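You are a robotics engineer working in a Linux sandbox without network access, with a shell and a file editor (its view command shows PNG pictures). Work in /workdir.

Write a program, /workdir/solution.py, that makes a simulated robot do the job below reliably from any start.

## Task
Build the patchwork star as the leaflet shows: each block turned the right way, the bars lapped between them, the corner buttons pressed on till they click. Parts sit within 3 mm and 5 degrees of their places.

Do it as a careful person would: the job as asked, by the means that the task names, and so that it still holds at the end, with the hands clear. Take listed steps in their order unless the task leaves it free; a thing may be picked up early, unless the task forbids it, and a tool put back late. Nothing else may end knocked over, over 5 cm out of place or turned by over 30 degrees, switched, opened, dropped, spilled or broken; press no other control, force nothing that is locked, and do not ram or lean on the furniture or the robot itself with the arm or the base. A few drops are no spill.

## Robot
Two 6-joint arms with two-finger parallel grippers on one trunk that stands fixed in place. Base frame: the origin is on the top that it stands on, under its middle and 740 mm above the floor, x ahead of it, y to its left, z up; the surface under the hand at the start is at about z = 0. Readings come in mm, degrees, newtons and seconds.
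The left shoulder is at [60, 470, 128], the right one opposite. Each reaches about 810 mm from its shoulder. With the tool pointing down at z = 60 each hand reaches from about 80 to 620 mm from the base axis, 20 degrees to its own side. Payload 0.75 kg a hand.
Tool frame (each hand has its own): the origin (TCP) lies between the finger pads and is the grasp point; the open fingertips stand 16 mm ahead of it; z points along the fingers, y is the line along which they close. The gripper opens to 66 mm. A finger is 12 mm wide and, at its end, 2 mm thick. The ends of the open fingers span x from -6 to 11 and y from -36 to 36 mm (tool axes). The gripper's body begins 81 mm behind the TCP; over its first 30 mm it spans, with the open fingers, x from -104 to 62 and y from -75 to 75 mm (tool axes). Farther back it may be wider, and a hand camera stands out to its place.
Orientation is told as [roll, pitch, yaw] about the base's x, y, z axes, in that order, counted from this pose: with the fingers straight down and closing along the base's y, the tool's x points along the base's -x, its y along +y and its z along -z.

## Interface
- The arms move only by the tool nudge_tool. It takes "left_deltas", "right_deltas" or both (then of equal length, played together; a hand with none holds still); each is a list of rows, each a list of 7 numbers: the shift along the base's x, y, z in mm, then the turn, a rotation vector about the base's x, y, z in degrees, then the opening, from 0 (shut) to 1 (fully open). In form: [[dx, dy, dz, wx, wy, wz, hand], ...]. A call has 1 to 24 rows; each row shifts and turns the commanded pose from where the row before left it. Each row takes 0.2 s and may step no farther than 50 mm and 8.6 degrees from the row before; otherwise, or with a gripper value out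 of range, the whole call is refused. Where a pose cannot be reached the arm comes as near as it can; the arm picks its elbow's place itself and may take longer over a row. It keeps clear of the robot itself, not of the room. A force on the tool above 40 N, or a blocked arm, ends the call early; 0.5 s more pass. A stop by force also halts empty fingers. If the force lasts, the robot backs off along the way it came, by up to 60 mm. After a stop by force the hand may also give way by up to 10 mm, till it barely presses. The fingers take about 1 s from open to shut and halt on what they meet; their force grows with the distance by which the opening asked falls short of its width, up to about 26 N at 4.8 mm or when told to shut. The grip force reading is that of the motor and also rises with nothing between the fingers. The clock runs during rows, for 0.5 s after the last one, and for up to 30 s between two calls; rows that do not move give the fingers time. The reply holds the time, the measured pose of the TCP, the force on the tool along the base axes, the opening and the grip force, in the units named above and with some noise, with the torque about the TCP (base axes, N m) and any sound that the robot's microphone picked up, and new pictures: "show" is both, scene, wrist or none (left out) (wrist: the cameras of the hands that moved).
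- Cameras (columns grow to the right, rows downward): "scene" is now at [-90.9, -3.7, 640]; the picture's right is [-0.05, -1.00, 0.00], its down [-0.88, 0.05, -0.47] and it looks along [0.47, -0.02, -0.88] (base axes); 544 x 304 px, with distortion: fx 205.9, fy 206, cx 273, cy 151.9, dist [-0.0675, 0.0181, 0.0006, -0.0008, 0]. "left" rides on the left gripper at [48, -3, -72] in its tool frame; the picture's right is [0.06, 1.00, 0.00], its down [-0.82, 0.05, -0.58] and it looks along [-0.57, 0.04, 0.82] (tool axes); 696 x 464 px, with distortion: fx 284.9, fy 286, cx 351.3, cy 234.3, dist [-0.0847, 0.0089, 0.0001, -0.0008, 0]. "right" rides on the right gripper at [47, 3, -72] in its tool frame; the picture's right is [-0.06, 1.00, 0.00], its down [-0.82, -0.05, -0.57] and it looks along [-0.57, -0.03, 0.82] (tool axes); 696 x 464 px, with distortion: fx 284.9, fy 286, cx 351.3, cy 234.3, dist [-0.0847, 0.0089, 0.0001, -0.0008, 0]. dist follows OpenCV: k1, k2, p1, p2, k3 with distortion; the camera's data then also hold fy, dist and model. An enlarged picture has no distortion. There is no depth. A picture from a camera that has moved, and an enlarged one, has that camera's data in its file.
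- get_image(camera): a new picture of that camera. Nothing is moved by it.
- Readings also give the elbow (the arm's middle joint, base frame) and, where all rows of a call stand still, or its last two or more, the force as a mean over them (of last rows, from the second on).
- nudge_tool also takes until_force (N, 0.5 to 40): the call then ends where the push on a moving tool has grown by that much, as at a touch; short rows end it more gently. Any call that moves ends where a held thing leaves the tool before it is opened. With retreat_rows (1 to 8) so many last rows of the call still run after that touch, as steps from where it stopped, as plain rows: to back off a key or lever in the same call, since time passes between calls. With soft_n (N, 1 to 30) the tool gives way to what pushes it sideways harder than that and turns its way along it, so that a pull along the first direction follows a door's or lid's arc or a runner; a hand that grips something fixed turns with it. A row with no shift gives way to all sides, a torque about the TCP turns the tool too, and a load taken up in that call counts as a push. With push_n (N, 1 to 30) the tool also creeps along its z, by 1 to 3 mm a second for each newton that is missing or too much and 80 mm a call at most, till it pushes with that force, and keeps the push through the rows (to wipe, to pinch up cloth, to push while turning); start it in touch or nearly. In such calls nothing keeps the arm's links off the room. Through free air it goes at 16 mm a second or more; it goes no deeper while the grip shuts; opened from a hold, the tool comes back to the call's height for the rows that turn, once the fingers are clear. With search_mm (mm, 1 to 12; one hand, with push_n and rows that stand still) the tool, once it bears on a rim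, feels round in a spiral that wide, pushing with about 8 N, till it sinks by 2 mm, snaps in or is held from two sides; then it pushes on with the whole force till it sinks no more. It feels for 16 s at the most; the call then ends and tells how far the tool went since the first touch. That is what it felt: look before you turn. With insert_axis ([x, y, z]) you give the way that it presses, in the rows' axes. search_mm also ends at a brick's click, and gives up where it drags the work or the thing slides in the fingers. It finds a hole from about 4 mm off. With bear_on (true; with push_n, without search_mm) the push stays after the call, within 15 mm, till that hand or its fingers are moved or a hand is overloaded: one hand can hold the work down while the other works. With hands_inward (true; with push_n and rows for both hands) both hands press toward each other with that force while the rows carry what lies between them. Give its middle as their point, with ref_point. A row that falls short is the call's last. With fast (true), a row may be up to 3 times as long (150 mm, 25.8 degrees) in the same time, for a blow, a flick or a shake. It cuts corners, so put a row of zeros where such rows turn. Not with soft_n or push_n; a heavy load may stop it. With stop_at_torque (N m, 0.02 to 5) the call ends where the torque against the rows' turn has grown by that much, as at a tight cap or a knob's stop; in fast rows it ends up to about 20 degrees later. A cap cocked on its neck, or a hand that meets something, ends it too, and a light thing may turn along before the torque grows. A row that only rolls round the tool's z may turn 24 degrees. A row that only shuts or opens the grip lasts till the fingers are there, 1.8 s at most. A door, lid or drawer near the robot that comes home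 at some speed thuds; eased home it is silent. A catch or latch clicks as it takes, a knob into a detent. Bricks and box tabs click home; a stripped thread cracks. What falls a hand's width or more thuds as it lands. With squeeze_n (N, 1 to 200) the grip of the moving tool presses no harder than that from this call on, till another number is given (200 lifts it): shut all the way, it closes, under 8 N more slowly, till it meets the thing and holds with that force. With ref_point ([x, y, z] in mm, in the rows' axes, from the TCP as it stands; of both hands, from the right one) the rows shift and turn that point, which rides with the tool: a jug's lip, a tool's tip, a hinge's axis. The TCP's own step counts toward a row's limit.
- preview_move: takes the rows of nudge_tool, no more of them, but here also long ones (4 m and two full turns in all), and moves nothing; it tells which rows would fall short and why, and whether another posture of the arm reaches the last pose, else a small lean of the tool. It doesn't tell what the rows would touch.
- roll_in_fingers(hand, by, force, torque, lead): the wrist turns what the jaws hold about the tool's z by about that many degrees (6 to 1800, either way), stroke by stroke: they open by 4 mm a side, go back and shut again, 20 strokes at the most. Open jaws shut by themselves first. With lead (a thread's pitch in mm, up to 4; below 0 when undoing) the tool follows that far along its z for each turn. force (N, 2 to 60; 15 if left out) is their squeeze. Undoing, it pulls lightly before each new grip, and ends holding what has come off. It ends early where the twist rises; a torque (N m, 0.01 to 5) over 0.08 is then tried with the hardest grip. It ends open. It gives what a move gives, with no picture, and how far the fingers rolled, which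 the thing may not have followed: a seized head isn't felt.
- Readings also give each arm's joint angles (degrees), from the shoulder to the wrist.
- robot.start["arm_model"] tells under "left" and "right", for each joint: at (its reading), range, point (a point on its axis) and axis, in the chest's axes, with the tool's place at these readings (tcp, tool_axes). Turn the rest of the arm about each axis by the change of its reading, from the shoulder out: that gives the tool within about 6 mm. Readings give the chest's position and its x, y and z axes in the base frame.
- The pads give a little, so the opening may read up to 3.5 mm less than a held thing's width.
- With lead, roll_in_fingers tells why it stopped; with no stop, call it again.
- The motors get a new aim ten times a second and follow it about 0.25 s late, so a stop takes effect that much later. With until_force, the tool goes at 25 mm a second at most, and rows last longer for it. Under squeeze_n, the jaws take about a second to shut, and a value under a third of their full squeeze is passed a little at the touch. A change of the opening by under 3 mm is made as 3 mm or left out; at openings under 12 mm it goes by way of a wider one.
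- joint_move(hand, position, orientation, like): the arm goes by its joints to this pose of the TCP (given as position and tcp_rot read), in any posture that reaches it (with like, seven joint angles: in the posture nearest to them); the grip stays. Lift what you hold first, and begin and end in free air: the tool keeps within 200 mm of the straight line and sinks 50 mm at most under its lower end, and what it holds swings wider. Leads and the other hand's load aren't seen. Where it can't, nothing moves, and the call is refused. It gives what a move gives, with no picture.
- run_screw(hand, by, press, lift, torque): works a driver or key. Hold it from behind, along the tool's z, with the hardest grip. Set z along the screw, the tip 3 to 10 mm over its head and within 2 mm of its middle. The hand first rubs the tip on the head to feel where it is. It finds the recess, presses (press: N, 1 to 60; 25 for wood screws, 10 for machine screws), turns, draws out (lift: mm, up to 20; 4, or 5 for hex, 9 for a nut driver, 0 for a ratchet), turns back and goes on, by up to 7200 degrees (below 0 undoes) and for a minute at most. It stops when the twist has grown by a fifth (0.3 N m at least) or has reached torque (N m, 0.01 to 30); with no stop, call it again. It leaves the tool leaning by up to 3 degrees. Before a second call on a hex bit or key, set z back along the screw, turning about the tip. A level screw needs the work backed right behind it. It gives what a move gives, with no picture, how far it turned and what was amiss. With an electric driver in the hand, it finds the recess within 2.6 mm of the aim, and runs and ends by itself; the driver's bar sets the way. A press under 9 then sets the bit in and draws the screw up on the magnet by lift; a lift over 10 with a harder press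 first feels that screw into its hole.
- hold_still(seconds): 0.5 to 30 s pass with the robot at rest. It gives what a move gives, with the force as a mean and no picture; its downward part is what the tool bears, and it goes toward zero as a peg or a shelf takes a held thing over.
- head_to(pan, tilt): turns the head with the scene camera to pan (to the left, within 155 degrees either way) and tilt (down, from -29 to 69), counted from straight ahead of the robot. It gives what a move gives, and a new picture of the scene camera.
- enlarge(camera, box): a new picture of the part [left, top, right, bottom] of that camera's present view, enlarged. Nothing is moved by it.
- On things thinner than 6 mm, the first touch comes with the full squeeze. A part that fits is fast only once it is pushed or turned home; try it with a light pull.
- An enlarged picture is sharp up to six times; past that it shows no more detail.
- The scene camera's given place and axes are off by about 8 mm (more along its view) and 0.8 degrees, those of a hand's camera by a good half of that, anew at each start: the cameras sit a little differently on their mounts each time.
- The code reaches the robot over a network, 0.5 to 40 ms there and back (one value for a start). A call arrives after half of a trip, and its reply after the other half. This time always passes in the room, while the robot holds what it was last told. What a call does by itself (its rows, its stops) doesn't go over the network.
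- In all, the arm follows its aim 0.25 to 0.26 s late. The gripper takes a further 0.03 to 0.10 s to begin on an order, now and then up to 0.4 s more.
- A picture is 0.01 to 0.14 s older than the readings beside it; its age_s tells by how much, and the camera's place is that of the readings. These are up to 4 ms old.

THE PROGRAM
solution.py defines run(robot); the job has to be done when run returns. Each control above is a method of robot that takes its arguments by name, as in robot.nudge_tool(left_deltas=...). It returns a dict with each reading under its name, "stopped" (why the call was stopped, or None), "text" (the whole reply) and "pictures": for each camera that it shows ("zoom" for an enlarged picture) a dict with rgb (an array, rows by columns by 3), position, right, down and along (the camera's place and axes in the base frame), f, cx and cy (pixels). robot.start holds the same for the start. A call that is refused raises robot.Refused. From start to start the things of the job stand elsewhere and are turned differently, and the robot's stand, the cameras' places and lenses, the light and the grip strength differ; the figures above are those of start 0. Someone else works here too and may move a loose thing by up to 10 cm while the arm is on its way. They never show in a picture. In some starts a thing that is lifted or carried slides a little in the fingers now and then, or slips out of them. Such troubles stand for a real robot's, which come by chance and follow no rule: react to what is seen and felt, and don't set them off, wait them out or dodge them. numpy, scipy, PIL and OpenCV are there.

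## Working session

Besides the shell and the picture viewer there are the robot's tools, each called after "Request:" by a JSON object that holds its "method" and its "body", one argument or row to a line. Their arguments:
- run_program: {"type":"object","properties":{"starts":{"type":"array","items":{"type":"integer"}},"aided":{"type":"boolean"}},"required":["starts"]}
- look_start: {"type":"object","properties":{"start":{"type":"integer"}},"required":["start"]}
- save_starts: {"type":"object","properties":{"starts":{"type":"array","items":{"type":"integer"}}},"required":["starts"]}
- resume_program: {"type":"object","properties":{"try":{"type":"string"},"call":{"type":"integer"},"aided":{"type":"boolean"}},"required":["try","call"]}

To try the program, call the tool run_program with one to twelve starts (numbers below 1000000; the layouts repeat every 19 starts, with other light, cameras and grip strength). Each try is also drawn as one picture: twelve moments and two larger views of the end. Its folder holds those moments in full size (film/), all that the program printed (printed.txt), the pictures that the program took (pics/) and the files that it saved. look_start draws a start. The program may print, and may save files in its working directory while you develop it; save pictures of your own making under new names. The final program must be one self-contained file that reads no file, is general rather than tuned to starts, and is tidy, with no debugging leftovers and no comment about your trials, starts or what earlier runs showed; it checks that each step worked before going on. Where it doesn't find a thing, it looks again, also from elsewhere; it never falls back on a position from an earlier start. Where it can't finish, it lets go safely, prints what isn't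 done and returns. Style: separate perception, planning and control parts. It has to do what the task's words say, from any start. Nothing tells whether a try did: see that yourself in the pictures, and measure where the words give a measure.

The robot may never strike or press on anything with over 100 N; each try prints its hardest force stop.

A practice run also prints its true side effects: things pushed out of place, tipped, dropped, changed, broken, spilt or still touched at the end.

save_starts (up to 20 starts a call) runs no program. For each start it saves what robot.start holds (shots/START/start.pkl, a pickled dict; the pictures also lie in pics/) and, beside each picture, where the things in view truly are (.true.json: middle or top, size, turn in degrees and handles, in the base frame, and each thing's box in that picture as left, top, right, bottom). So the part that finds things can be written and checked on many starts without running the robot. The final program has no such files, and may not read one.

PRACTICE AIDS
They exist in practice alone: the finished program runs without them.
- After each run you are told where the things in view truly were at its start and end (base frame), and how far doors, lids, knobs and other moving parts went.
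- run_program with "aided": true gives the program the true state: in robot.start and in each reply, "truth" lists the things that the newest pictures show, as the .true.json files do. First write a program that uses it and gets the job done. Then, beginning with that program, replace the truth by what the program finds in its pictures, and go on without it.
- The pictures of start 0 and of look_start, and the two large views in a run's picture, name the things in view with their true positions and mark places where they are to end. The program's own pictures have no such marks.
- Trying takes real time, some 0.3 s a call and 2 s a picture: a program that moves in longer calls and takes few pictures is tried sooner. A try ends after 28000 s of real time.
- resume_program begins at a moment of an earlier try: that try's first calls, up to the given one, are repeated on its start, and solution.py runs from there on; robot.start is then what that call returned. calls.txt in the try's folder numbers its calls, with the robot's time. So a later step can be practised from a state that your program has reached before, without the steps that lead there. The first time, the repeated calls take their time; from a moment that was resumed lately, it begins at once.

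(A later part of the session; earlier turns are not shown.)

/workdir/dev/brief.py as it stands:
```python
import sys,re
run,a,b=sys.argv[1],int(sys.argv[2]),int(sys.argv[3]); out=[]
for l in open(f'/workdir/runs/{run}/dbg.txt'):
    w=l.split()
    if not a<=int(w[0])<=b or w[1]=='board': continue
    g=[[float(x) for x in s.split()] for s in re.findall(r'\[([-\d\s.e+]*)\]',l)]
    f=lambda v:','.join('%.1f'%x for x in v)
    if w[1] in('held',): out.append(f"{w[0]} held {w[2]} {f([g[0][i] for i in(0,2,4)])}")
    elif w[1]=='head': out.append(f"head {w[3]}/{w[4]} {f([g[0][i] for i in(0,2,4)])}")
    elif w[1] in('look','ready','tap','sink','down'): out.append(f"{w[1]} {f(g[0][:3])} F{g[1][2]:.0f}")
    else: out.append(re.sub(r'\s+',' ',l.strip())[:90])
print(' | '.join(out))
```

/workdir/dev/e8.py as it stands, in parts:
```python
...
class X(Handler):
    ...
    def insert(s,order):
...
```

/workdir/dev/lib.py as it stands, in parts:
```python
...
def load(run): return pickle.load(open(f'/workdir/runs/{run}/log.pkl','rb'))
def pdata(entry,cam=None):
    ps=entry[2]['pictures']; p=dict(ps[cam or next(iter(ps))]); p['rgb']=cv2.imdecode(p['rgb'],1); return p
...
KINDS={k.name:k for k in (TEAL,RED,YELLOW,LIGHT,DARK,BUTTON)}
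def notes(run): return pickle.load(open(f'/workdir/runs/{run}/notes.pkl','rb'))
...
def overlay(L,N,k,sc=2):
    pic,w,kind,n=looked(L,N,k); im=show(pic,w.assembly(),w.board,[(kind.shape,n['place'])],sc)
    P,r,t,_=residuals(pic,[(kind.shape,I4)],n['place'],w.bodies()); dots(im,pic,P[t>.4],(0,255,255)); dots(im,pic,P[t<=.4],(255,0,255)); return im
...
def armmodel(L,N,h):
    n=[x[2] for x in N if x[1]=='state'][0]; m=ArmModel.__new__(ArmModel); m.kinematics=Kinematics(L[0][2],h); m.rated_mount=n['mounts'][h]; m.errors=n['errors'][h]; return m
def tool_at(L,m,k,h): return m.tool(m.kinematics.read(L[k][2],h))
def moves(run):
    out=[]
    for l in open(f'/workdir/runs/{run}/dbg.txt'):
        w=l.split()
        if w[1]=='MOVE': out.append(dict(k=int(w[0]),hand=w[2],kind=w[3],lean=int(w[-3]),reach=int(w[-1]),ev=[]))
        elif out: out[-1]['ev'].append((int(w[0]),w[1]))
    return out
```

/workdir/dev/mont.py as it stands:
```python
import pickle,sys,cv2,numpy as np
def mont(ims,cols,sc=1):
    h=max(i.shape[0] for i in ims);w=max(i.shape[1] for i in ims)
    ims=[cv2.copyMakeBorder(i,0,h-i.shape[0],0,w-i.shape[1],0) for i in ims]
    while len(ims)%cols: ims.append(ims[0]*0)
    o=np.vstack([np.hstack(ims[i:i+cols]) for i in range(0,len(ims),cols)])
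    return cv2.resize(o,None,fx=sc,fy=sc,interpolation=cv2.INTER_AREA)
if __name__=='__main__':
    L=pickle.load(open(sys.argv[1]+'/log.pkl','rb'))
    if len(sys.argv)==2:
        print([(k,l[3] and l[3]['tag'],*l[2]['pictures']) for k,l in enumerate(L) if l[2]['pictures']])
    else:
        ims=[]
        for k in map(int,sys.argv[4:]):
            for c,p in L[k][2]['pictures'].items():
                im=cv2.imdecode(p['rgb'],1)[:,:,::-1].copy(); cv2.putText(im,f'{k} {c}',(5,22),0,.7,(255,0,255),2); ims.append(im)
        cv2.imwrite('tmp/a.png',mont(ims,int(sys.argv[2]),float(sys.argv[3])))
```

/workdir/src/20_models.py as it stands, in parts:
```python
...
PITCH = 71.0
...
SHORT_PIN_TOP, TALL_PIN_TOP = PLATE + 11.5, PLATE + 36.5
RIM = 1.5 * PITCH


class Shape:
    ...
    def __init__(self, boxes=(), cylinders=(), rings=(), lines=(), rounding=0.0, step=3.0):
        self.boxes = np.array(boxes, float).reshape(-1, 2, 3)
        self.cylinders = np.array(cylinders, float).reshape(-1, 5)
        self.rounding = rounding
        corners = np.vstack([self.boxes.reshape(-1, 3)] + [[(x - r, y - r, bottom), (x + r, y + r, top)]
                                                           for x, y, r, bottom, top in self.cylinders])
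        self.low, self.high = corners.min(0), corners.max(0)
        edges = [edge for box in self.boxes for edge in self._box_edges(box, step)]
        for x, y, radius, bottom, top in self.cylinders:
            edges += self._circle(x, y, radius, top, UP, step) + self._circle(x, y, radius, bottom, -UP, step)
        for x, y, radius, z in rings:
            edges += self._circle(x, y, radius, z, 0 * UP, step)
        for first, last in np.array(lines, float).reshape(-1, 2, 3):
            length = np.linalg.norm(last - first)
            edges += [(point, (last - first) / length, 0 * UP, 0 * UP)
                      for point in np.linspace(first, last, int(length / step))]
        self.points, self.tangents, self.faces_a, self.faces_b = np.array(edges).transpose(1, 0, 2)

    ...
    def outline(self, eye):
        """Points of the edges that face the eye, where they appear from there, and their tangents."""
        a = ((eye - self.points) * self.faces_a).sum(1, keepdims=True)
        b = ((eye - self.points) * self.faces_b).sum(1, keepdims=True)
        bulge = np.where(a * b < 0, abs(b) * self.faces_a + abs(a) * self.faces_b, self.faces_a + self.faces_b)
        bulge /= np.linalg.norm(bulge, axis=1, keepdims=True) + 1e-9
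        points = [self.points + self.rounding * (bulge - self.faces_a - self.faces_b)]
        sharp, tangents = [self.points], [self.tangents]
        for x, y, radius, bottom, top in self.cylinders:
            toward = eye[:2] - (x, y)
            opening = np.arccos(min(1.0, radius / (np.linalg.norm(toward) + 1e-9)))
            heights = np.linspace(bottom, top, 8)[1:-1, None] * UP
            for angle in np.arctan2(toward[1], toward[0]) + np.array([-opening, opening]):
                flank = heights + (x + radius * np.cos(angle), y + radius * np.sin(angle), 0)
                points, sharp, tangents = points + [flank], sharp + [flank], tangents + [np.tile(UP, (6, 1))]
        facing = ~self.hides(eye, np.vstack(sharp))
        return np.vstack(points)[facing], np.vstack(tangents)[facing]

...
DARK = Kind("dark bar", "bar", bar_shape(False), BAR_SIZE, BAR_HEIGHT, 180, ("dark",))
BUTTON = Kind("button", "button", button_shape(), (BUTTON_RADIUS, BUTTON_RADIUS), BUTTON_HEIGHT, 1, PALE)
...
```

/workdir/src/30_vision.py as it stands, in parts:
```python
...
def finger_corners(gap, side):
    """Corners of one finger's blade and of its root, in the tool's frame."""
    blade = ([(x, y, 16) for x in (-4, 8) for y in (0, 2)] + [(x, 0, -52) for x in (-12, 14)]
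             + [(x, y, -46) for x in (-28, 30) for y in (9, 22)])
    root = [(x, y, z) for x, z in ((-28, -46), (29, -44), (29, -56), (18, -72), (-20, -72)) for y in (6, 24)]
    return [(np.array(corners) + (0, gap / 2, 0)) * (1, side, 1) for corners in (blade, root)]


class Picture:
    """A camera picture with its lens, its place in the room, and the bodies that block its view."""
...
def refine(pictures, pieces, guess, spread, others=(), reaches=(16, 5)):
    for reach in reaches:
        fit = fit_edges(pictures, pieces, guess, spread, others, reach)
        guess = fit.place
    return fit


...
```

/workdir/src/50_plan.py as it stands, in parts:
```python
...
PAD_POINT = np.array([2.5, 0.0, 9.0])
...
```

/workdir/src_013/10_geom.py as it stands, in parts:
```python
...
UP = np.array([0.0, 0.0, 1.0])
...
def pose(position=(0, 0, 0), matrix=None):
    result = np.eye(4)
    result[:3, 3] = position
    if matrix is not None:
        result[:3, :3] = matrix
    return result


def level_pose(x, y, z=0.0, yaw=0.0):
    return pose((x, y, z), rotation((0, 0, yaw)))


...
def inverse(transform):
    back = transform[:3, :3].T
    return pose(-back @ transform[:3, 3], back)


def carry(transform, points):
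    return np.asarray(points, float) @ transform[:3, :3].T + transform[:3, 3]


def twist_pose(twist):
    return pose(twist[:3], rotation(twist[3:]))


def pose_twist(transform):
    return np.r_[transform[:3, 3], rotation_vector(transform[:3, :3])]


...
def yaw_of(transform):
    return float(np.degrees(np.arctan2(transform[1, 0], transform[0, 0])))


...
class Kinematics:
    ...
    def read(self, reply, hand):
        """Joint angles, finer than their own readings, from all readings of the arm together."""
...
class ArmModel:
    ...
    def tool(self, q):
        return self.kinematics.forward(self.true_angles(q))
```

View /workdir/tmp/a.png

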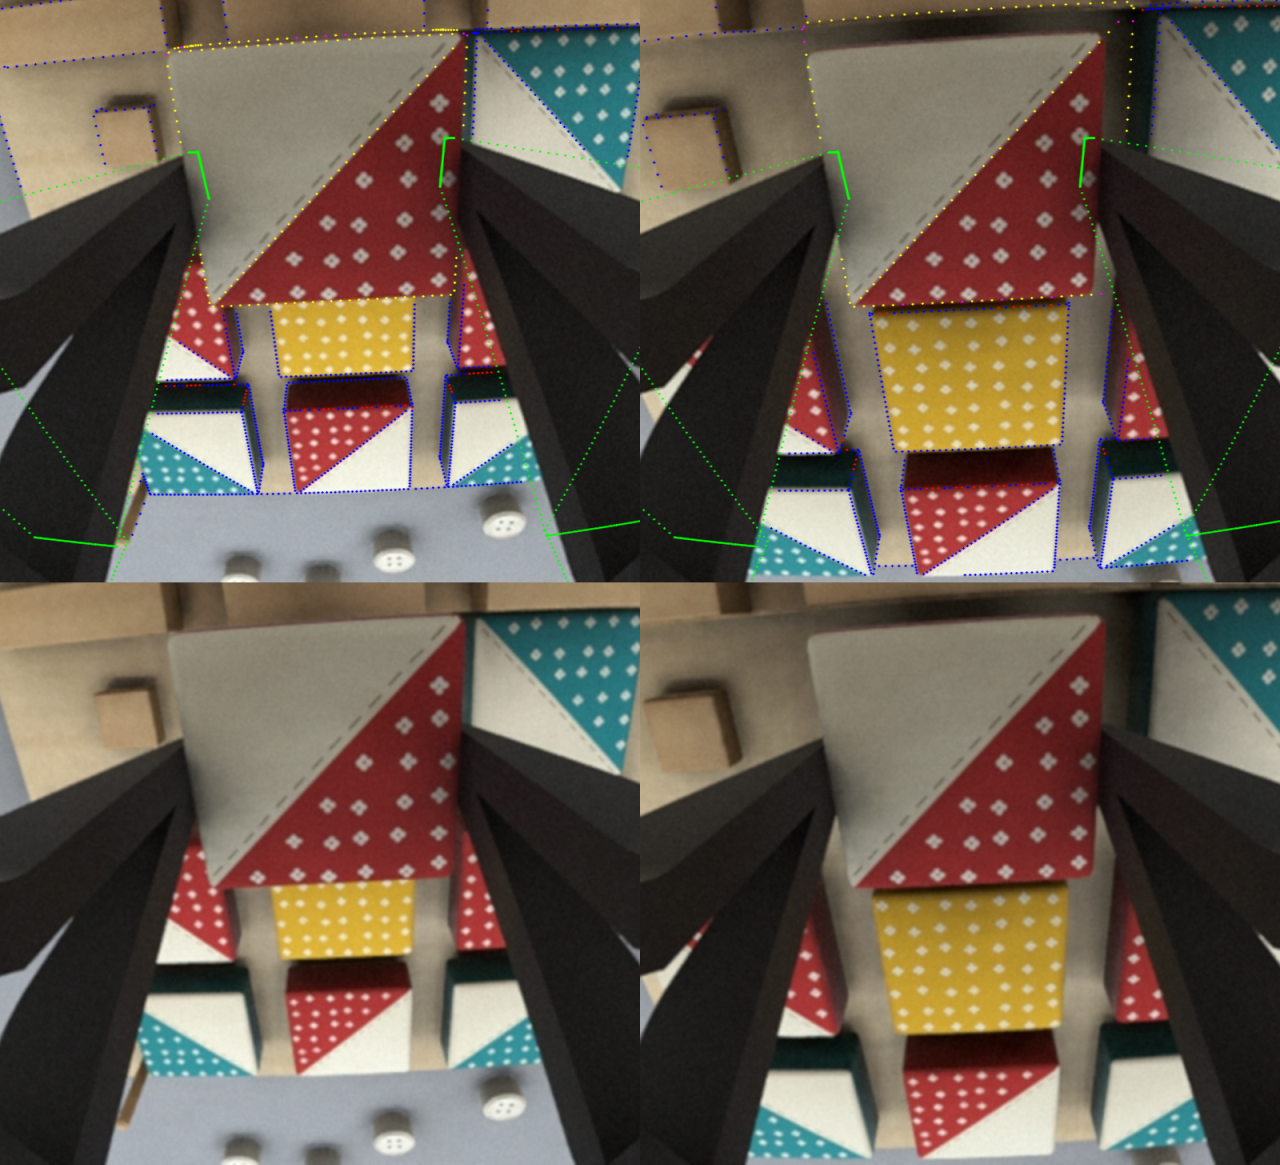

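```bash
cd /workdir && cp -r src src_014 && cat > tmp/held.py <<'E'
import sys; sys.path.insert(0,'/workdir/dev')
from lib import *
def pad_frame(tool):
    level = np.cross(tool[:3, 1], UP)
    level /= np.linalg.norm(level)
    return pose(carry(tool, PAD_POINT), np.c_[level, tool[:3, 1], np.cross(level, tool[:3, 1])])
def track2(picture,kind,guess,tool,steady=False,first=False):
    pads=pad_frame(tool); local=inverse(pads)@guess; bar=kind.family=='bar'
    spread=(0.03,0.3,0.03,0.1,3,0.3) if steady else (0.1 if kind is DARK else 3,2 if first else .5,3,0.2,3 if bar else .3,3 if first else .5)
    slips=[(0,0)]+[(d,t) for d in ((0,) if steady else (0,4,8)) for t in ((0,-4,4,-9,9) if bar else (0,-6,6)) if d or t]
    slips.sort(key=lambda s:np.hypot(*s))
    best=None;n=0
    for d,t in slips:
        fit=refine([picture],[(kind.shape,local)],pads@twist_pose((0,0,-d,0,t,0)),spread,reaches=(10,4) if first else (6,3)); n+=1
        tw=pose_twist(inverse(pads)@fit.place)
        fit.score=fit.quality-0.008*np.linalg.norm(tw)
        if best is None or fit.score>best.score: best=fit
        if best.quality>.9: break
    return best.place@local,best.quality,n
for run in sys.argv[1:]:
    L=load(run); N=notes(run); M=moves(run); notesat={(k,w):d for k,w,d in N}
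    tot=0;cnt=0
    for m in M:
        h=m['hand']; am=armmodel(L,N,h); ev=m['ev']
        g=[k for k,e in ev if e=='gripped']; hv=[k for k,e in ev if e=='hover']
        if not g or not any(e=='held' for k,e in ev): continue
        n=notesat[hv[-1],'hover']; kind=KINDS[n['kind']]
        place=level_pose(*n['place'][:3,3],yaw_of(n['place']))
        held=inverse(tool_at(L,am,g[0]-1,h))@place; first=True; prev=None
        for i,(k,e) in enumerate(ev):
            if e=='SETBACK': break
            if e=='head': 
                nn=notesat[k,'head']; held=inverse(T)@nn['place']
            if e!='held': continue
            T=tool_at(L,am,k,h); pic=Picture(pdata(L[k],h),T@am.mount,[carry(T,c) for s in(-1,1) for c in finger_corners(L[k][2][h+'_finger_gap'],s)])
            steady=kind.family=='bar' and any(x=='ready' for _,x in ev[:i]) and not any(x=='head' for _,x in ev[i:i+4])
            P,q,nf=track2(pic,kind,T@held,T,steady,first); tot+=nf;cnt+=1
            ch=pose_twist(inverse(pad_frame(T))@P@inverse(T@held)@pad_frame(T))
            old=notesat.get((k,'look')); d=pose_twist(inverse(old['place'])@P) if old else np.zeros(6)
            if kind is BUTTON: d[5]=0
            if q<.72 or abs(ch).max()>3 or (abs(d).max()>1.2 and kind is not DARK): print(run[-3:],k,kind.name,'FS'[steady] if steady or first else '-',round(q,2),'ch',ch.round(1),'vs old',d.round(1))
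            held=inverse(T)@P; first=False
    print(run,cnt,tot)
E
(python3 tmp/held.py 014_start{108,109,110,111,112} > tmp/o1.txt 2>&1 &) ; time python3 tmp/held.py 014_start{113,114,115,117,118,119} > tmp/o2.txt 2>&1; sleep 5; cat tmp/o1.txt tmp/o2.txt | sed 's/  */ /g' | head -120
```

```text
108 92 red block - 0.82 ch [ 0.3 1. -2.4 -0. -5.5 -0.8] vs old [-1.7 -0.9 -2.3 0.1 5.5 -0.7]
108 139 teal block - 0.91 ch [ 0.2 0.3 -5.1 -0.1 0.4 -0.5] vs old [ 0. 0. 0. 0. -0.1 0. ]
108 171 yellow block F 0.84 ch [-0.4 -0.1 -0.8 -0. -5.9 -1.1] vs old [0. 0. 0. 0. 0. 0.]
108 174 yellow block - 0.88 ch [ 0.5 -0.5 1.5 -0. 5.5 1. ] vs old [-0. 0. 0. -0.1 0.1 -0.1]
108 656 button F 0.72 ch [-0.5 -0.3 -0.1 -0. 0. -0. ] vs old [0. 0. 0. 0. 0. 0.]
014_start108 103 216
109 59 teal block F 0.89 ch [ 0.5 -1. -0.7 0.1 -5.7 0.6] vs old [0. 0. 0. 0. 0. 0.]
109 61 teal block - 0.99 ch [-0.5 0.8 2.8 0.1 5.9 -0.6] vs old [-0. -0. 0. -0.2 0.1 0. ]
109 137 red block - 0.92 ch [ 0.4 -0.1 -5.1 -0. 0.3 0.1] vs old [-0. -0. 0. -0.2 -0. -0. ]
109 168 yellow block - 0.86 ch [ 0.4 -0.7 -1.6 -0. -5.9 0.4] vs old [ 0.9 -0.7 -1.3 -0.3 -3.6 0.3]
109 172 yellow block - 0.86 ch [ 0.2 0.2 -0.5 0.1 0.2 0.3] vs old [ 0.8 -0.4 -1.2 -0.3 -3.5 0.3]
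109 214 red block - 0.99 ch [ 0.2 -0.1 -4.4 -0. 0. 0.1] vs old [-0. 0. 0. 0. -0. 0.]
109 236 red block F 0.88 ch [ 0.2 -2.1 -0.6 0. -5.8 1. ] vs old [0. 0. 0. 0. 0. 0.]
109 256 red block - 0.83 ch [ 0.5 -0.3 -0.7 -0.1 0.1 0.1] vs old [ 0. -0.1 -0.1 -1.6 -1.8 0.2]
109 259 red block - 0.98 ch [-0.3 0.1 0.5 -0.1 0.3 -0. ] vs old [ 0.7 -0.2 0.8 -1.4 -2. 0.4]
109 280 teal block - 0.97 ch [ 0.2 -0.1 -4.7 0.1 -0.5 -0.1] vs old [0. 0. 0. 0. 0. 0.]
109 298 teal block - 0.98 ch [ 0.1 -0.2 -5.4 -0.1 0.2 0.1] vs old [-0. -0. 0. -0. 0. -0.]
109 736 dark bar F 1.0 ch [-0. -1. 3.2 0. 0.4 0.3] vs old [0. 0. 0. 0. 0. 0.]
014_start109 191 371
110 59 teal block F 0.91 ch [ 0.5 -0.5 -0.8 0.1 -5.7 0.6] vs old [0. 0. 0. 0. 0. 0.]
110 61 teal block - 0.88 ch [-0.1 -0.1 0. 0.1 0.2 -0.1] vs old [-0.7 -1.4 -1.8 -5.8 -0.2 0.4]
110 64 teal block - 0.85 ch [0. 0.1 0.1 0.1 0.2 0.1] vs old [-0.6 -1.4 -1.7 -5.6 -0.3 0.4]
110 85 red block F 0.89 ch [ 0.3 -1.2 -2.7 0.1 -5.8 0.7] vs old [0. 0. 0. 0. 0. 0.]
110 87 red block - 0.9 ch [ 0. 0. -0. 0.1 0.2 0. ] vs old [ 0.6 1. -1.4 4. -0.5 0.3]
110 90 red block - 0.91 ch [-0. 0. 0.1 0.1 0.2 -0. ] vs old [ 0.6 1. -1.4 4. -0.4 0.4]
110 115 teal block - 0.82 ch [ 0.1 -0. -0.1 0. 0.1 0. ] vs old [ 0.3 -0. 0.2 -0.6 -1.2 0.2]
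110 162 yellow block F 0.9 ch [ 0.8 -0.5 -1. 0.1 -5.9 0.3] vs old [0. 0. 0. 0. 0. 0.]
110 164 yellow block - 0.89 ch [ 0. -0.1 0.2 0. 0.1 0.1] vs old [-0.4 -1.2 -1.4 -5.7 -0. 0.4]
110 167 yellow block - 0.89 ch [ 0.1 -0. -0.3 0.1 0.1 0. ] vs old [-0.4 -1.2 -1.6 -5.5 -0.1 0.4]
110 594 dark bar S 0.84 ch [-0. 0. -0. 0. 3.2 0.6] vs old [ 1.2 0.3 2.2 -0.1 -1. 0.1]
110 613 dark bar - 1.0 ch [ 0. 1.2 -6.5 -0. -3.4 -0.7] vs old [-1.2 0. 0.1 0. -0.4 0.1]
014_start110 115 447
111 351 red block - 0.81 ch [ 0.8 -0.2 -1.1 0.1 -0.2 0. ] vs old [ 5. -2.4 -7.5 0.1 -0.3 0. ]
111 356 red block - 0.84 ch [ 0.1 -0.1 -0.1 0.1 0. 0. ] vs old [ 6.6 -3.2 -10.1 0.2 -0.2 0.1]
111 361 red block - 0.81 ch [-0. 0. 0. 0. -0. -0.] vs old [ 7.5 -3.7 -11.4 0.2 -0.3 -0. ]
111 366 red block - 0.82 ch [-0. 0. 0. 0. -0. 0.] vs old [ 7.6 -3.7 -11.5 0.1 -0.3 -0.1]
111 371 red block - 0.84 ch [ 0. -0. 0. 0. -0. -0.] vs old [ 7. -3.4 -10.5 0.2 -0.3 0.1]
111 376 red block - 0.83 ch [ 0. -0. -0. 0. 0. 0.] vs old [ 9. -4.5 -13.7 0.2 -0.3 -0. ]
014_start111 40 168
112 117 red block - 0.93 ch [ 0.4 -0.1 -4. 0.1 5.5 0.1] vs old [ 1.1 0.4 1.2 -0.2 -5.3 0.4]
112 120 red block - 0.95 ch [-0. 0. -0.2 0. -0.4 -0. ] vs old [ 0.9 0.4 1. -0.4 -4.8 0.4]
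112 165 yellow block - 0.8 ch [ 0.1 -0. 0. -0. -0. -0. ] vs old [ 0.5 0.2 0.7 -0. -2.5 0.2]
112 168 yellow block - 0.79 ch [ 0.1 0.1 -0.4 0. -0.2 0.2] vs old [ 0.4 0. 0.6 -0. -2.1 0.1]
112 218 red block - 0.97 ch [ 0. 0.2 -6.4 -0.1 0.5 0.1] vs old [-0.1 -0. 0. 0. 0.3 0. ]
014_start112 48 123
113 88 teal block F 0.87 ch [ 0.5 -1.9 -1.4 0.1 -5.8 0.3] vs old [0. 0. 0. 0. 0. 0.]
113 90 teal block - 0.98 ch [-0.5 0.8 3. 0.1 6. -0.6] vs old [-0. -0. 0. -0.1 0. 0. ]
113 93 teal block - 0.86 ch [ 0.8 -0.8 -2.8 -0. -5.9 0.5] vs old [ 1. 1.4 -2. 5.7 0. 0.5]
014_start113 73 146
114 110 red block - 0.98 ch [ 0.4 0. -5.2 0. 0.5 0. ] vs old [-0. -0.1 0. -0.3 -0. -0. ]
114 170 yellow block - 0.83 ch [-0.1 -0.1 -2.1 -0. 0.1 0. ] vs old [-0.1 0.5 0.9 2.4 0.1 0. ]
114 173 yellow block - 0.76 ch [ 0.4 0.3 -0.8 0.1 -0.1 0.5] vs old [ 0.4 0.5 0.9 2.4 0.1 -0.3]
114 193 teal block - 0.84 ch [-0. -0. -5.7 -0.1 0.1 0.1] vs old [0. 0. 0. 0. 0. 0.]
114 284 teal block - 0.96 ch [ 0.2 0.2 -4.3 -0.2 0.6 0.1] vs old [0. 0. 0. 0. 0. 0.]
114 330 red block - 0.98 ch [ 0.1 -0. -6.8 -0.1 0.6 0.1] vs old [ 2.4 0.2 -6.4 0. 0.4 0. ]
114 408 light bar - 0.97 ch [ 0.1 -0.1 -3.4 0. 0.3 -0.1] vs old [-0. 0. 0. 0. 0. -0.]
014_start114 140 315
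115 154 yellow block F 0.84 ch [-0.2 -1.1 -1.4 -0. -6. 0.4] vs old [0. 0. 0. 0. 0. 0.]
115 157 yellow block - 0.92 ch [-0.1 -0.1 2.4 -0.1 5.4 -0.3] vs old [-0. -0. -0. -0.3 0. -0. ]
115 161 yellow block - 0.79 ch [ 0.9 0.4 -3.4 0. -6. 0.2] vs old [ 0.3 -1.1 -1.6 -2.4 1.5 -0.7]
014_start115 95 188
117 138 teal block F 0.88 ch [ 0.3 0.3 -1.4 0. -5.8 -0.9] vs old [0. 0. 0. 0. 0. 0.]
117 196 red block - 0.93 ch [-0.2 0.1 0.5 -0.1 0.4 -0.1] vs old [-1.2 0.3 1.8 1.2 2.3 0.3]
117 199 red block - 0.88 ch [ 1. 0.4 -2.9 -0.1 -5.8 -0.4] vs old [ 0.9 0.7 -1.1 1. -3.5 -0.2]
117 220 red block - 0.86 ch [ 0.4 0.9 -2.7 -0.1 -5.6 -0.4] vs old [0. 0. 0. 0. 0. 0.]
117 238 red block - 0.81 ch [ 0. 0. 0.2 0. -0.1 0. ] vs old [ 0.3 -0.2 0.4 -1.2 -1.3 0.1]
117 241 red block - 0.82 ch [ 0.1 -0.1 -0.2 -0. -0. -0. ] vs old [ 0.3 -0.8 -2.1 -1.2 -1.2 0.1]
014_start117 160 335
118 109 red block - 0.85 ch [ 0.1 0.6 -0.6 0.2 -5.8 -0.8] vs old [-0.9 -0.6 -1.3 0.5 3.8 -0.4]
118 151 yellow block F 0.86 ch [-0.1 -0.1 -1.3 0.1 -5.8 0.1] vs old [0. 0. 0. 0. 0. 0.]
118 154 yellow block - 0.89 ch [ 0.1 -0.1 0. 0.1 0.3 0.2] vs old [ 0.6 -0.3 -0.9 -0.4 -2.7 0.2]
118 157 yellow block - 0.91 ch [ 0.1 0. -0. 0.1 0.3 -0. ] vs old [ 0.6 -0.2 -0.8 -0.4 -2.4 0.2]
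118 178 teal block - 0.94 ch [-0.2 -0.1 0.6 -0.2 -0.1 0. ] vs old [-0.4 0. 0.3 0.7 1.7 0.3]
118 454 dark bar S 0.91 ch [ 0. -0.1 0. 0. -3.5 -0.6] vs old [-1.2 0.2 1. -0. 2.1 -0.4]
014_start118 64 169
119 155 teal block F 0.88 ch [ 1.1 -1.7 -1.4 -0.1 -6.2 0.6] vs old [0. 0. 0. 0. 0. 0.]
119 157 teal block - 0.82 ch [-0.1 0.2 0.9 0. 0.1 0.1] vs old [-1. -1.4 -1.7 -6. 0.1 0.4]
119 161 teal block - 0.84 ch [ 0.1 0.2 -0.3 0.1 0.2 -0. ] vs old [-0.9 -1.4 -1.7 -5.8 -0. 0.4]
119 168 teal block - 0.87 ch [-0. 0. 0.1 0.1 0.1 0. ] vs old [-0.9 -1.3 -1.7 -5.7 -0.1 0.4]
119 227 red block - 0.88 ch [ 0.6 -0.8 -2.4 0. -5.8 0.6] vs old [ 0.7 1.7 -2.2 5.3 0. 0.5]
014_start119 30 119
real	0m19.786s
user	0m19.057s
sys	0m0.440s
```

```bash
cd /workdir && python3 - <<'E'
import re
p='src/20_models.py'; s=open(p).read()
old=s[s.index('        a = ((eye - self.points) * self.faces_a)'):s.index('        for x, y, radius, bottom, top in self.cylinders:\n            toward')]
new='''        sight = (eye - self.points) / np.linalg.norm(eye - self.points, axis=1, keepdims=True)
        a, b = ((sight * faces).sum(1, keepdims=True) for faces in (self.faces_a, self.faces_b))
        bulge = np.where(np.minimum(a, b) < GRAZING, abs(b) * self.faces_a + abs(a) * self.faces_b, self.faces_a + self.faces_b)
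        bulge /= np.linalg.norm(bulge, axis=1, keepdims=True) + 1e-9
        clear = (np.maximum(a, b)[:, 0] > GRAZING) | ~self.faces_a.any(1)
        points = [(self.points + self.rounding * (bulge - self.faces_a - self.faces_b))[clear]]
        sharp, tangents = [self.points[clear]], [self.tangents[clear]]
'''
s=s.replace(old,new).replace('RIM = 1.5 * PITCH\n','RIM = 1.5 * PITCH\nGRAZING = 0.13\n')
open(p,'w').write(s)
E
cat >> tmp/held.py <<'E'
E
sed -i 's/fit.quality-0.008\*/fit.quality-0.012*/' tmp/held.py
(python3 tmp/held.py 014_start{108,109,110,111,112} > tmp/o1.txt 2>&1 &) ; time python3 tmp/held.py 014_start{113,114,115,117,118,119} > tmp/o2.txt 2>&1; sleep 5; cat tmp/o1.txt tmp/o2.txt | sed 's/  */ /g' | head -120
```

```text
108 139 teal block - 0.91 ch [ 0.2 0.3 -5.1 -0.1 0.4 -0.5] vs old [ 0. 0. 0. 0. -0.1 0. ]
108 656 button F 0.7 ch [-0.5 -0.3 -0.1 -0. 0. -0. ] vs old [0. 0. 0. 0. 0. 0.]
014_start108 103 184
109 137 red block - 0.92 ch [ 0.4 -0.1 -5.1 -0. 0.3 0.1] vs old [-0. -0. 0. -0.2 -0. -0. ]
109 168 yellow block - 0.89 ch [-0. 0. 0.1 0. -0.1 0.1] vs old [-0.5 0.1 0.5 -0.3 2.2 0. ]
109 172 yellow block - 0.95 ch [ 0.2 0. -0.4 0. -0. 0.1] vs old [-0.5 0.1 0.8 -0.3 2.1 -0.3]
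109 214 red block - 0.99 ch [ 0.2 -0.1 -4.4 -0. 0. 0.1] vs old [-0. 0. 0. 0. -0. 0.]
109 256 red block - 0.98 ch [ 0.2 -0.2 -0.2 -0.1 0.2 0.1] vs old [-0.1 -0.1 -0.2 -1.5 -1.3 0.2]
109 259 red block - 0.99 ch [ 0. 0.1 -0. -0.1 0.1 -0. ] vs old [ 0.3 -0.2 0.3 -1.4 -1.2 0.3]
109 280 teal block - 0.92 ch [ 0. -0.1 -4.3 0.1 -0.4 0. ] vs old [0. 0. 0. 0. 0. 0.]
109 298 teal block - 1.0 ch [ 0.1 -0.2 -5.4 -0.1 0.2 0.1] vs old [-0. -0. -0. 0. 0. 0.]
109 736 dark bar F 1.0 ch [-0. -1. 3.2 0. 0.4 0.3] vs old [0. 0. 0. 0. 0. 0.]
109 997 button - 0.86 ch [ 0.4 0.1 -1.7 0. 0. -0. ] vs old [ 0.3 0.1 -1.8 -0. 0. 0. ]
014_start109 191 274
110 87 red block - 1.0 ch [ 0. 0. 0. -0. 0. -0.] vs old [ 0. -0.4 0.5 -1.6 -0.8 -0.2]
110 90 red block - 1.0 ch [-0. -0. -0. -0. -0. 0.] vs old [ 0.1 -0.3 0.4 -1.4 -0.8 -0.2]
110 585 dark bar S 0.88 ch [-0. 0.2 -0. 0. -3.3 -0.7] vs old [-1.5 -0.9 -3.9 0. 5.8 -1.1]
110 594 dark bar S 0.84 ch [-0. 0. -0. 0. 3.2 0.6] vs old [ 1.2 0.3 2.2 -0.1 -1. 0.1]
110 613 dark bar - 1.0 ch [ 0. 1.2 -6.5 -0. -3.4 -0.7] vs old [-1.2 0. 0.1 0. -0.4 0.1]
014_start110 115 223
111 351 red block - 0.97 ch [-0. 0. -0. 0. -0. 0.] vs old [ 4.7 -2.4 -7.2 0.3 0.4 0.1]
111 356 red block - 0.97 ch [ 0. -0. -0. 0. 0. 0.] vs old [ 6.3 -3.2 -9.6 0.3 0.4 0.2]
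111 361 red block - 0.95 ch [-0. 0. 0. 0. 0. -0.] vs old [ 7.2 -3.7 -11. 0.3 0.4 0. ]
111 366 red block - 0.95 ch [-0. -0. 0. 0. 0. 0.] vs old [ 7.2 -3.7 -11. 0.2 0.4 -0.1]
111 371 red block - 0.96 ch [ 0. -0. 0. 0. -0.1 -0. ] vs old [ 6.6 -3.3 -10.1 0.3 0.3 0.1]
111 376 red block - 0.94 ch [ 0. 0. -0. 0. 0. -0.] vs old [ 8.7 -4.4 -13.2 0.3 0.3 -0. ]
014_start111 40 40
112 117 red block - 0.93 ch [ 0.4 -0.1 -4. 0.1 5.5 0.1] vs old [ 1.1 0.4 1.2 -0.2 -5.3 0.4]
112 120 red block - 0.96 ch [-0. 0. -0.2 0. -0.4 -0. ] vs old [ 0.9 0.4 1. -0.4 -4.8 0.4]
112 165 yellow block - 0.96 ch [ 0. -0. 0. -0. -0.1 0.1] vs old [ 0.6 0.2 0.8 -0. -2.3 0.3]
112 168 yellow block - 0.96 ch [ 0.2 0.1 -0.4 0. -0.1 0.1] vs old [ 0.5 0. 0.7 -0. -2.1 0.1]
112 218 red block - 0.97 ch [ 0. 0.2 -6.4 -0.1 0.5 0.1] vs old [-0.1 -0. 0. 0. 0.3 0. ]
014_start112 48 51
014_start113 73 73
114 110 red block - 0.98 ch [ 0.4 0. -5.2 0. 0.5 0. ] vs old [-0. -0.1 0. -0.3 -0. -0. ]
114 170 yellow block - 0.91 ch [-0.1 -0.1 -2. -0. 0.4 0. ] vs old [-0.1 0.6 1. 2.1 0.1 0. ]
114 173 yellow block - 0.92 ch [ 0.5 0.3 -0.7 0. 0.3 0.2] vs old [ 0.4 0.6 1. 2.5 0.1 -0.6]
114 193 teal block - 0.98 ch [ 0.1 -0. -5.7 0. 0.4 0.1] vs old [0. 0. 0. 0. 0. 0.]
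114 284 teal block - 0.98 ch [ 0.3 0.2 -4.4 -0.1 0.7 0.1] vs old [0. 0. 0. 0. 0. 0.]
114 330 red block - 0.98 ch [ 0.1 -0. -6.8 -0.1 0.6 0.1] vs old [ 2.4 0.2 -6.4 0. 0.4 0. ]
114 408 light bar - 0.98 ch [ 0.2 -0. -3.3 0. 0.3 -0.1] vs old [-0.2 0. 0.5 -0. 0.3 0. ]
014_start114 140 254
115 161 yellow block - 0.98 ch [ 0. 0.2 -0.3 0. -0.1 0.2] vs old [ 0.2 0.7 1.3 4.3 1.4 -0.7]
014_start115 95 134
117 196 red block - 0.97 ch [ 0. -0. 0.1 -0. 0.2 0. ] vs old [-0.5 0.1 0.8 1.4 2.1 0.4]
117 199 red block - 0.97 ch [ 0. 0.1 -0.2 0.1 -0.2 0.1] vs old [-0.5 0.1 0.8 1.3 2. 0.4]
117 238 red block - 0.97 ch [ 0. 0. 0.2 0. -0.1 0. ] vs old [ 0.3 -0.2 0.4 -1.2 -1.2 0.1]
117 241 red block - 0.97 ch [ 0.1 -0.1 -0.1 -0. 0. -0. ] vs old [ 0.3 -0.8 -2.1 -1.2 -1.2 0.1]
014_start117 160 232
118 109 red block - 0.85 ch [ 0.2 -0.6 1.3 0.1 -0.4 -0.1] vs old [ 0.5 0.5 0.8 0.7 -1.7 0.1]
118 154 yellow block - 0.95 ch [ 0.1 -0. -0.1 0. -0.2 0.1] vs old [-0.6 0.1 0.9 -0.5 2.5 -0.2]
118 157 yellow block - 0.96 ch [ 0.1 0. -0.1 0. -0.1 -0.1] vs old [-0.6 0.1 0.9 -0.5 2.3 -0.3]
118 178 teal block - 0.99 ch [ 0.1 -0.2 0.2 0. 0.2 0. ] vs old [ 0.2 0. -0.4 1. 1.5 0.3]
118 181 teal block - 0.97 ch [-0.1 0. 0.1 -0. 0.1 0. ] vs old [-0.3 0.1 0.3 0.9 1.3 0.3]
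118 454 dark bar S 0.91 ch [ 0. -0.1 0. 0. -3.5 -0.6] vs old [-1.2 0.2 1. -0. 2.1 -0.4]
014_start118 64 73
119 134 yellow block - 0.88 ch [-0.1 -0.3 -0.3 0.2 5.7 0.8] vs old [-0.6 1. 1.6 5.1 -0.2 1. ]
119 137 yellow block - 0.92 ch [ 0.4 0.3 -0.8 0. -0.6 -0.6] vs old [-0.3 0.6 1. 4.3 -0.3 0.6]
014_start119 30 38
real	0m14.905s
user	0m14.513s
sys	0m0.251s
```

```bash
cd /workdir && python3 dev/brief.py 014_start110 572 620; echo; python3 dev/brief.py 014_start118 440 475; python3 - <<'E'
import sys; sys.path.insert(0,'/workdir/dev')
from lib import *
L=load('014_start110'); N=notes('014_start110')
ims=[overlay(L,N,k)[0:700,400:1000] for k in (585,594)]
L=load('014_start118'); N=notes('014_start118')
ims+=[overlay(L,N,k)[0:700,400:1000] for k in (454,)]
cv2.imwrite('tmp/a.png',mont(ims,3,1))
E
```

```text
573 held 1.0 0.0,-2.5,0.1 | 575 held 0.99 0.0,1.3,-0.8 | look 0.5,-0.1,62.7 F-0 | 578 held 0.99 0.0,0.8,-0.5 | look -0.1,0.2,39.0 F-1 | head 0.98/108 -0.3,0.1,-0.1 | ready 0.6,-0.3,31.2 F1 | tap 0.3,-0.4,25.5 F0 | 583 held 0.99 0.0,1.3,-0.8 | look 0.6,-0.2,27.9 F-0 | 585 held 0.96 0.0,2.8,-1.7 | look 1.7,-0.8,39.8 F-1 | 588 held 0.95 0.0,0.4,-0.2 | look -0.7,-0.6,38.3 F-0 | head 0.97/116 0.6,-0.1,0.2 | ready -0.1,0.3,29.8 F1 | tap 0.3,0.1,26.2 F3 | tap 0.2,0.4,24.0 F4 | 594 held 1.0 0.0,-2.4,-2.2 | look 0.2,-0.5,24.8 F4 | 596 held 0.95 -0.0,2.5,-1.6 | look 0.6,-0.7,35.2 F-1 | 599 held 1.0 0.0,-0.2,0.1 | look 0.0,-1.2,37.9 F0 | head 0.97/139 0.7,-0.8,0.7 | ready 1.6,-0.4,30.8 F-1 | tap 1.2,1.8,22.8 F1 | 604 held 0.99 -0.0,-6.2,2.6 | look 1.0,0.5,20.7 F2 | 606 held 0.99 0.0,-0.4,0.2 | look 0.8,2.2,21.7 F0 | 608 held 1.0 0.0,0.1,-0.1 | look 1.2,1.8,27.4 F-1 | 610 held 0.96 0.0,0.1,-0.1 | look 1.7,1.8,34.6 F-1 | 613 held 0.99 -0.0,-0.2,0.1 | look -0.9,0.9,35.8 F-1 | head 1.0/129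 -1.3,0.3,-0.5 | ready -2.8,-0.2,30.1 F0 | tap -1.1,0.1,23.1 F-0 | 618 held 0.96 0.0,0.0,-0.1 | look -1.0,0.0,22.9 F0 | tap -1.0,0.3,15.4 F2 | 620 held 1.0 0.0,1.8,-1.1 | look -0.9,0.5,19.0 F1

440 held 1.0 0.0,2.4,0.1 | 442 held 1.0 -0.0,0.0,-0.1 | look -1.9,1.4,59.3 F-0 | 445 held 0.92 0.0,-0.1,0.1 | look 0.5,0.6,37.3 F-1 | head 0.97/145 0.9,0.8,-0.2 | ready 0.4,-0.5,29.9 F1 | tap -0.3,-0.3,24.6 F0 | 450 held 0.99 -0.0,-1.5,0.9 | look -0.1,-0.9,25.1 F1 | tap -0.1,0.5,19.5 F0 | 452 held 0.95 -0.0,1.0,-0.7 | look -0.1,0.5,21.6 F0 | tap 0.3,-0.3,10.4 F0 | 454 held 0.9 -0.0,-0.6,1.2 | look 0.9,-0.4,9.1 F-1 | sink 0.6,-0.5,6.1 F-1 | sink 0.6,0.0,3.9 F3 | 456 RESULT dark bar [-106.5 0. ] tries 1 | 460 CHECK 0.96 [-0.12 -0.63 -0.53 0.12 1.46 -0.07] | 467 bear [402.64 135.18 57.1 ] [ 0.6 -0.1 3.6] | 468 bear [402.77 134.96 56.77] [ 0.2 -0.4 10.1] | 469 bear [402.8 134.85 56.71] [ 0.9 0.1 13.7] | 470 press 2.08 [ 0.7 0.1 12.9]
```

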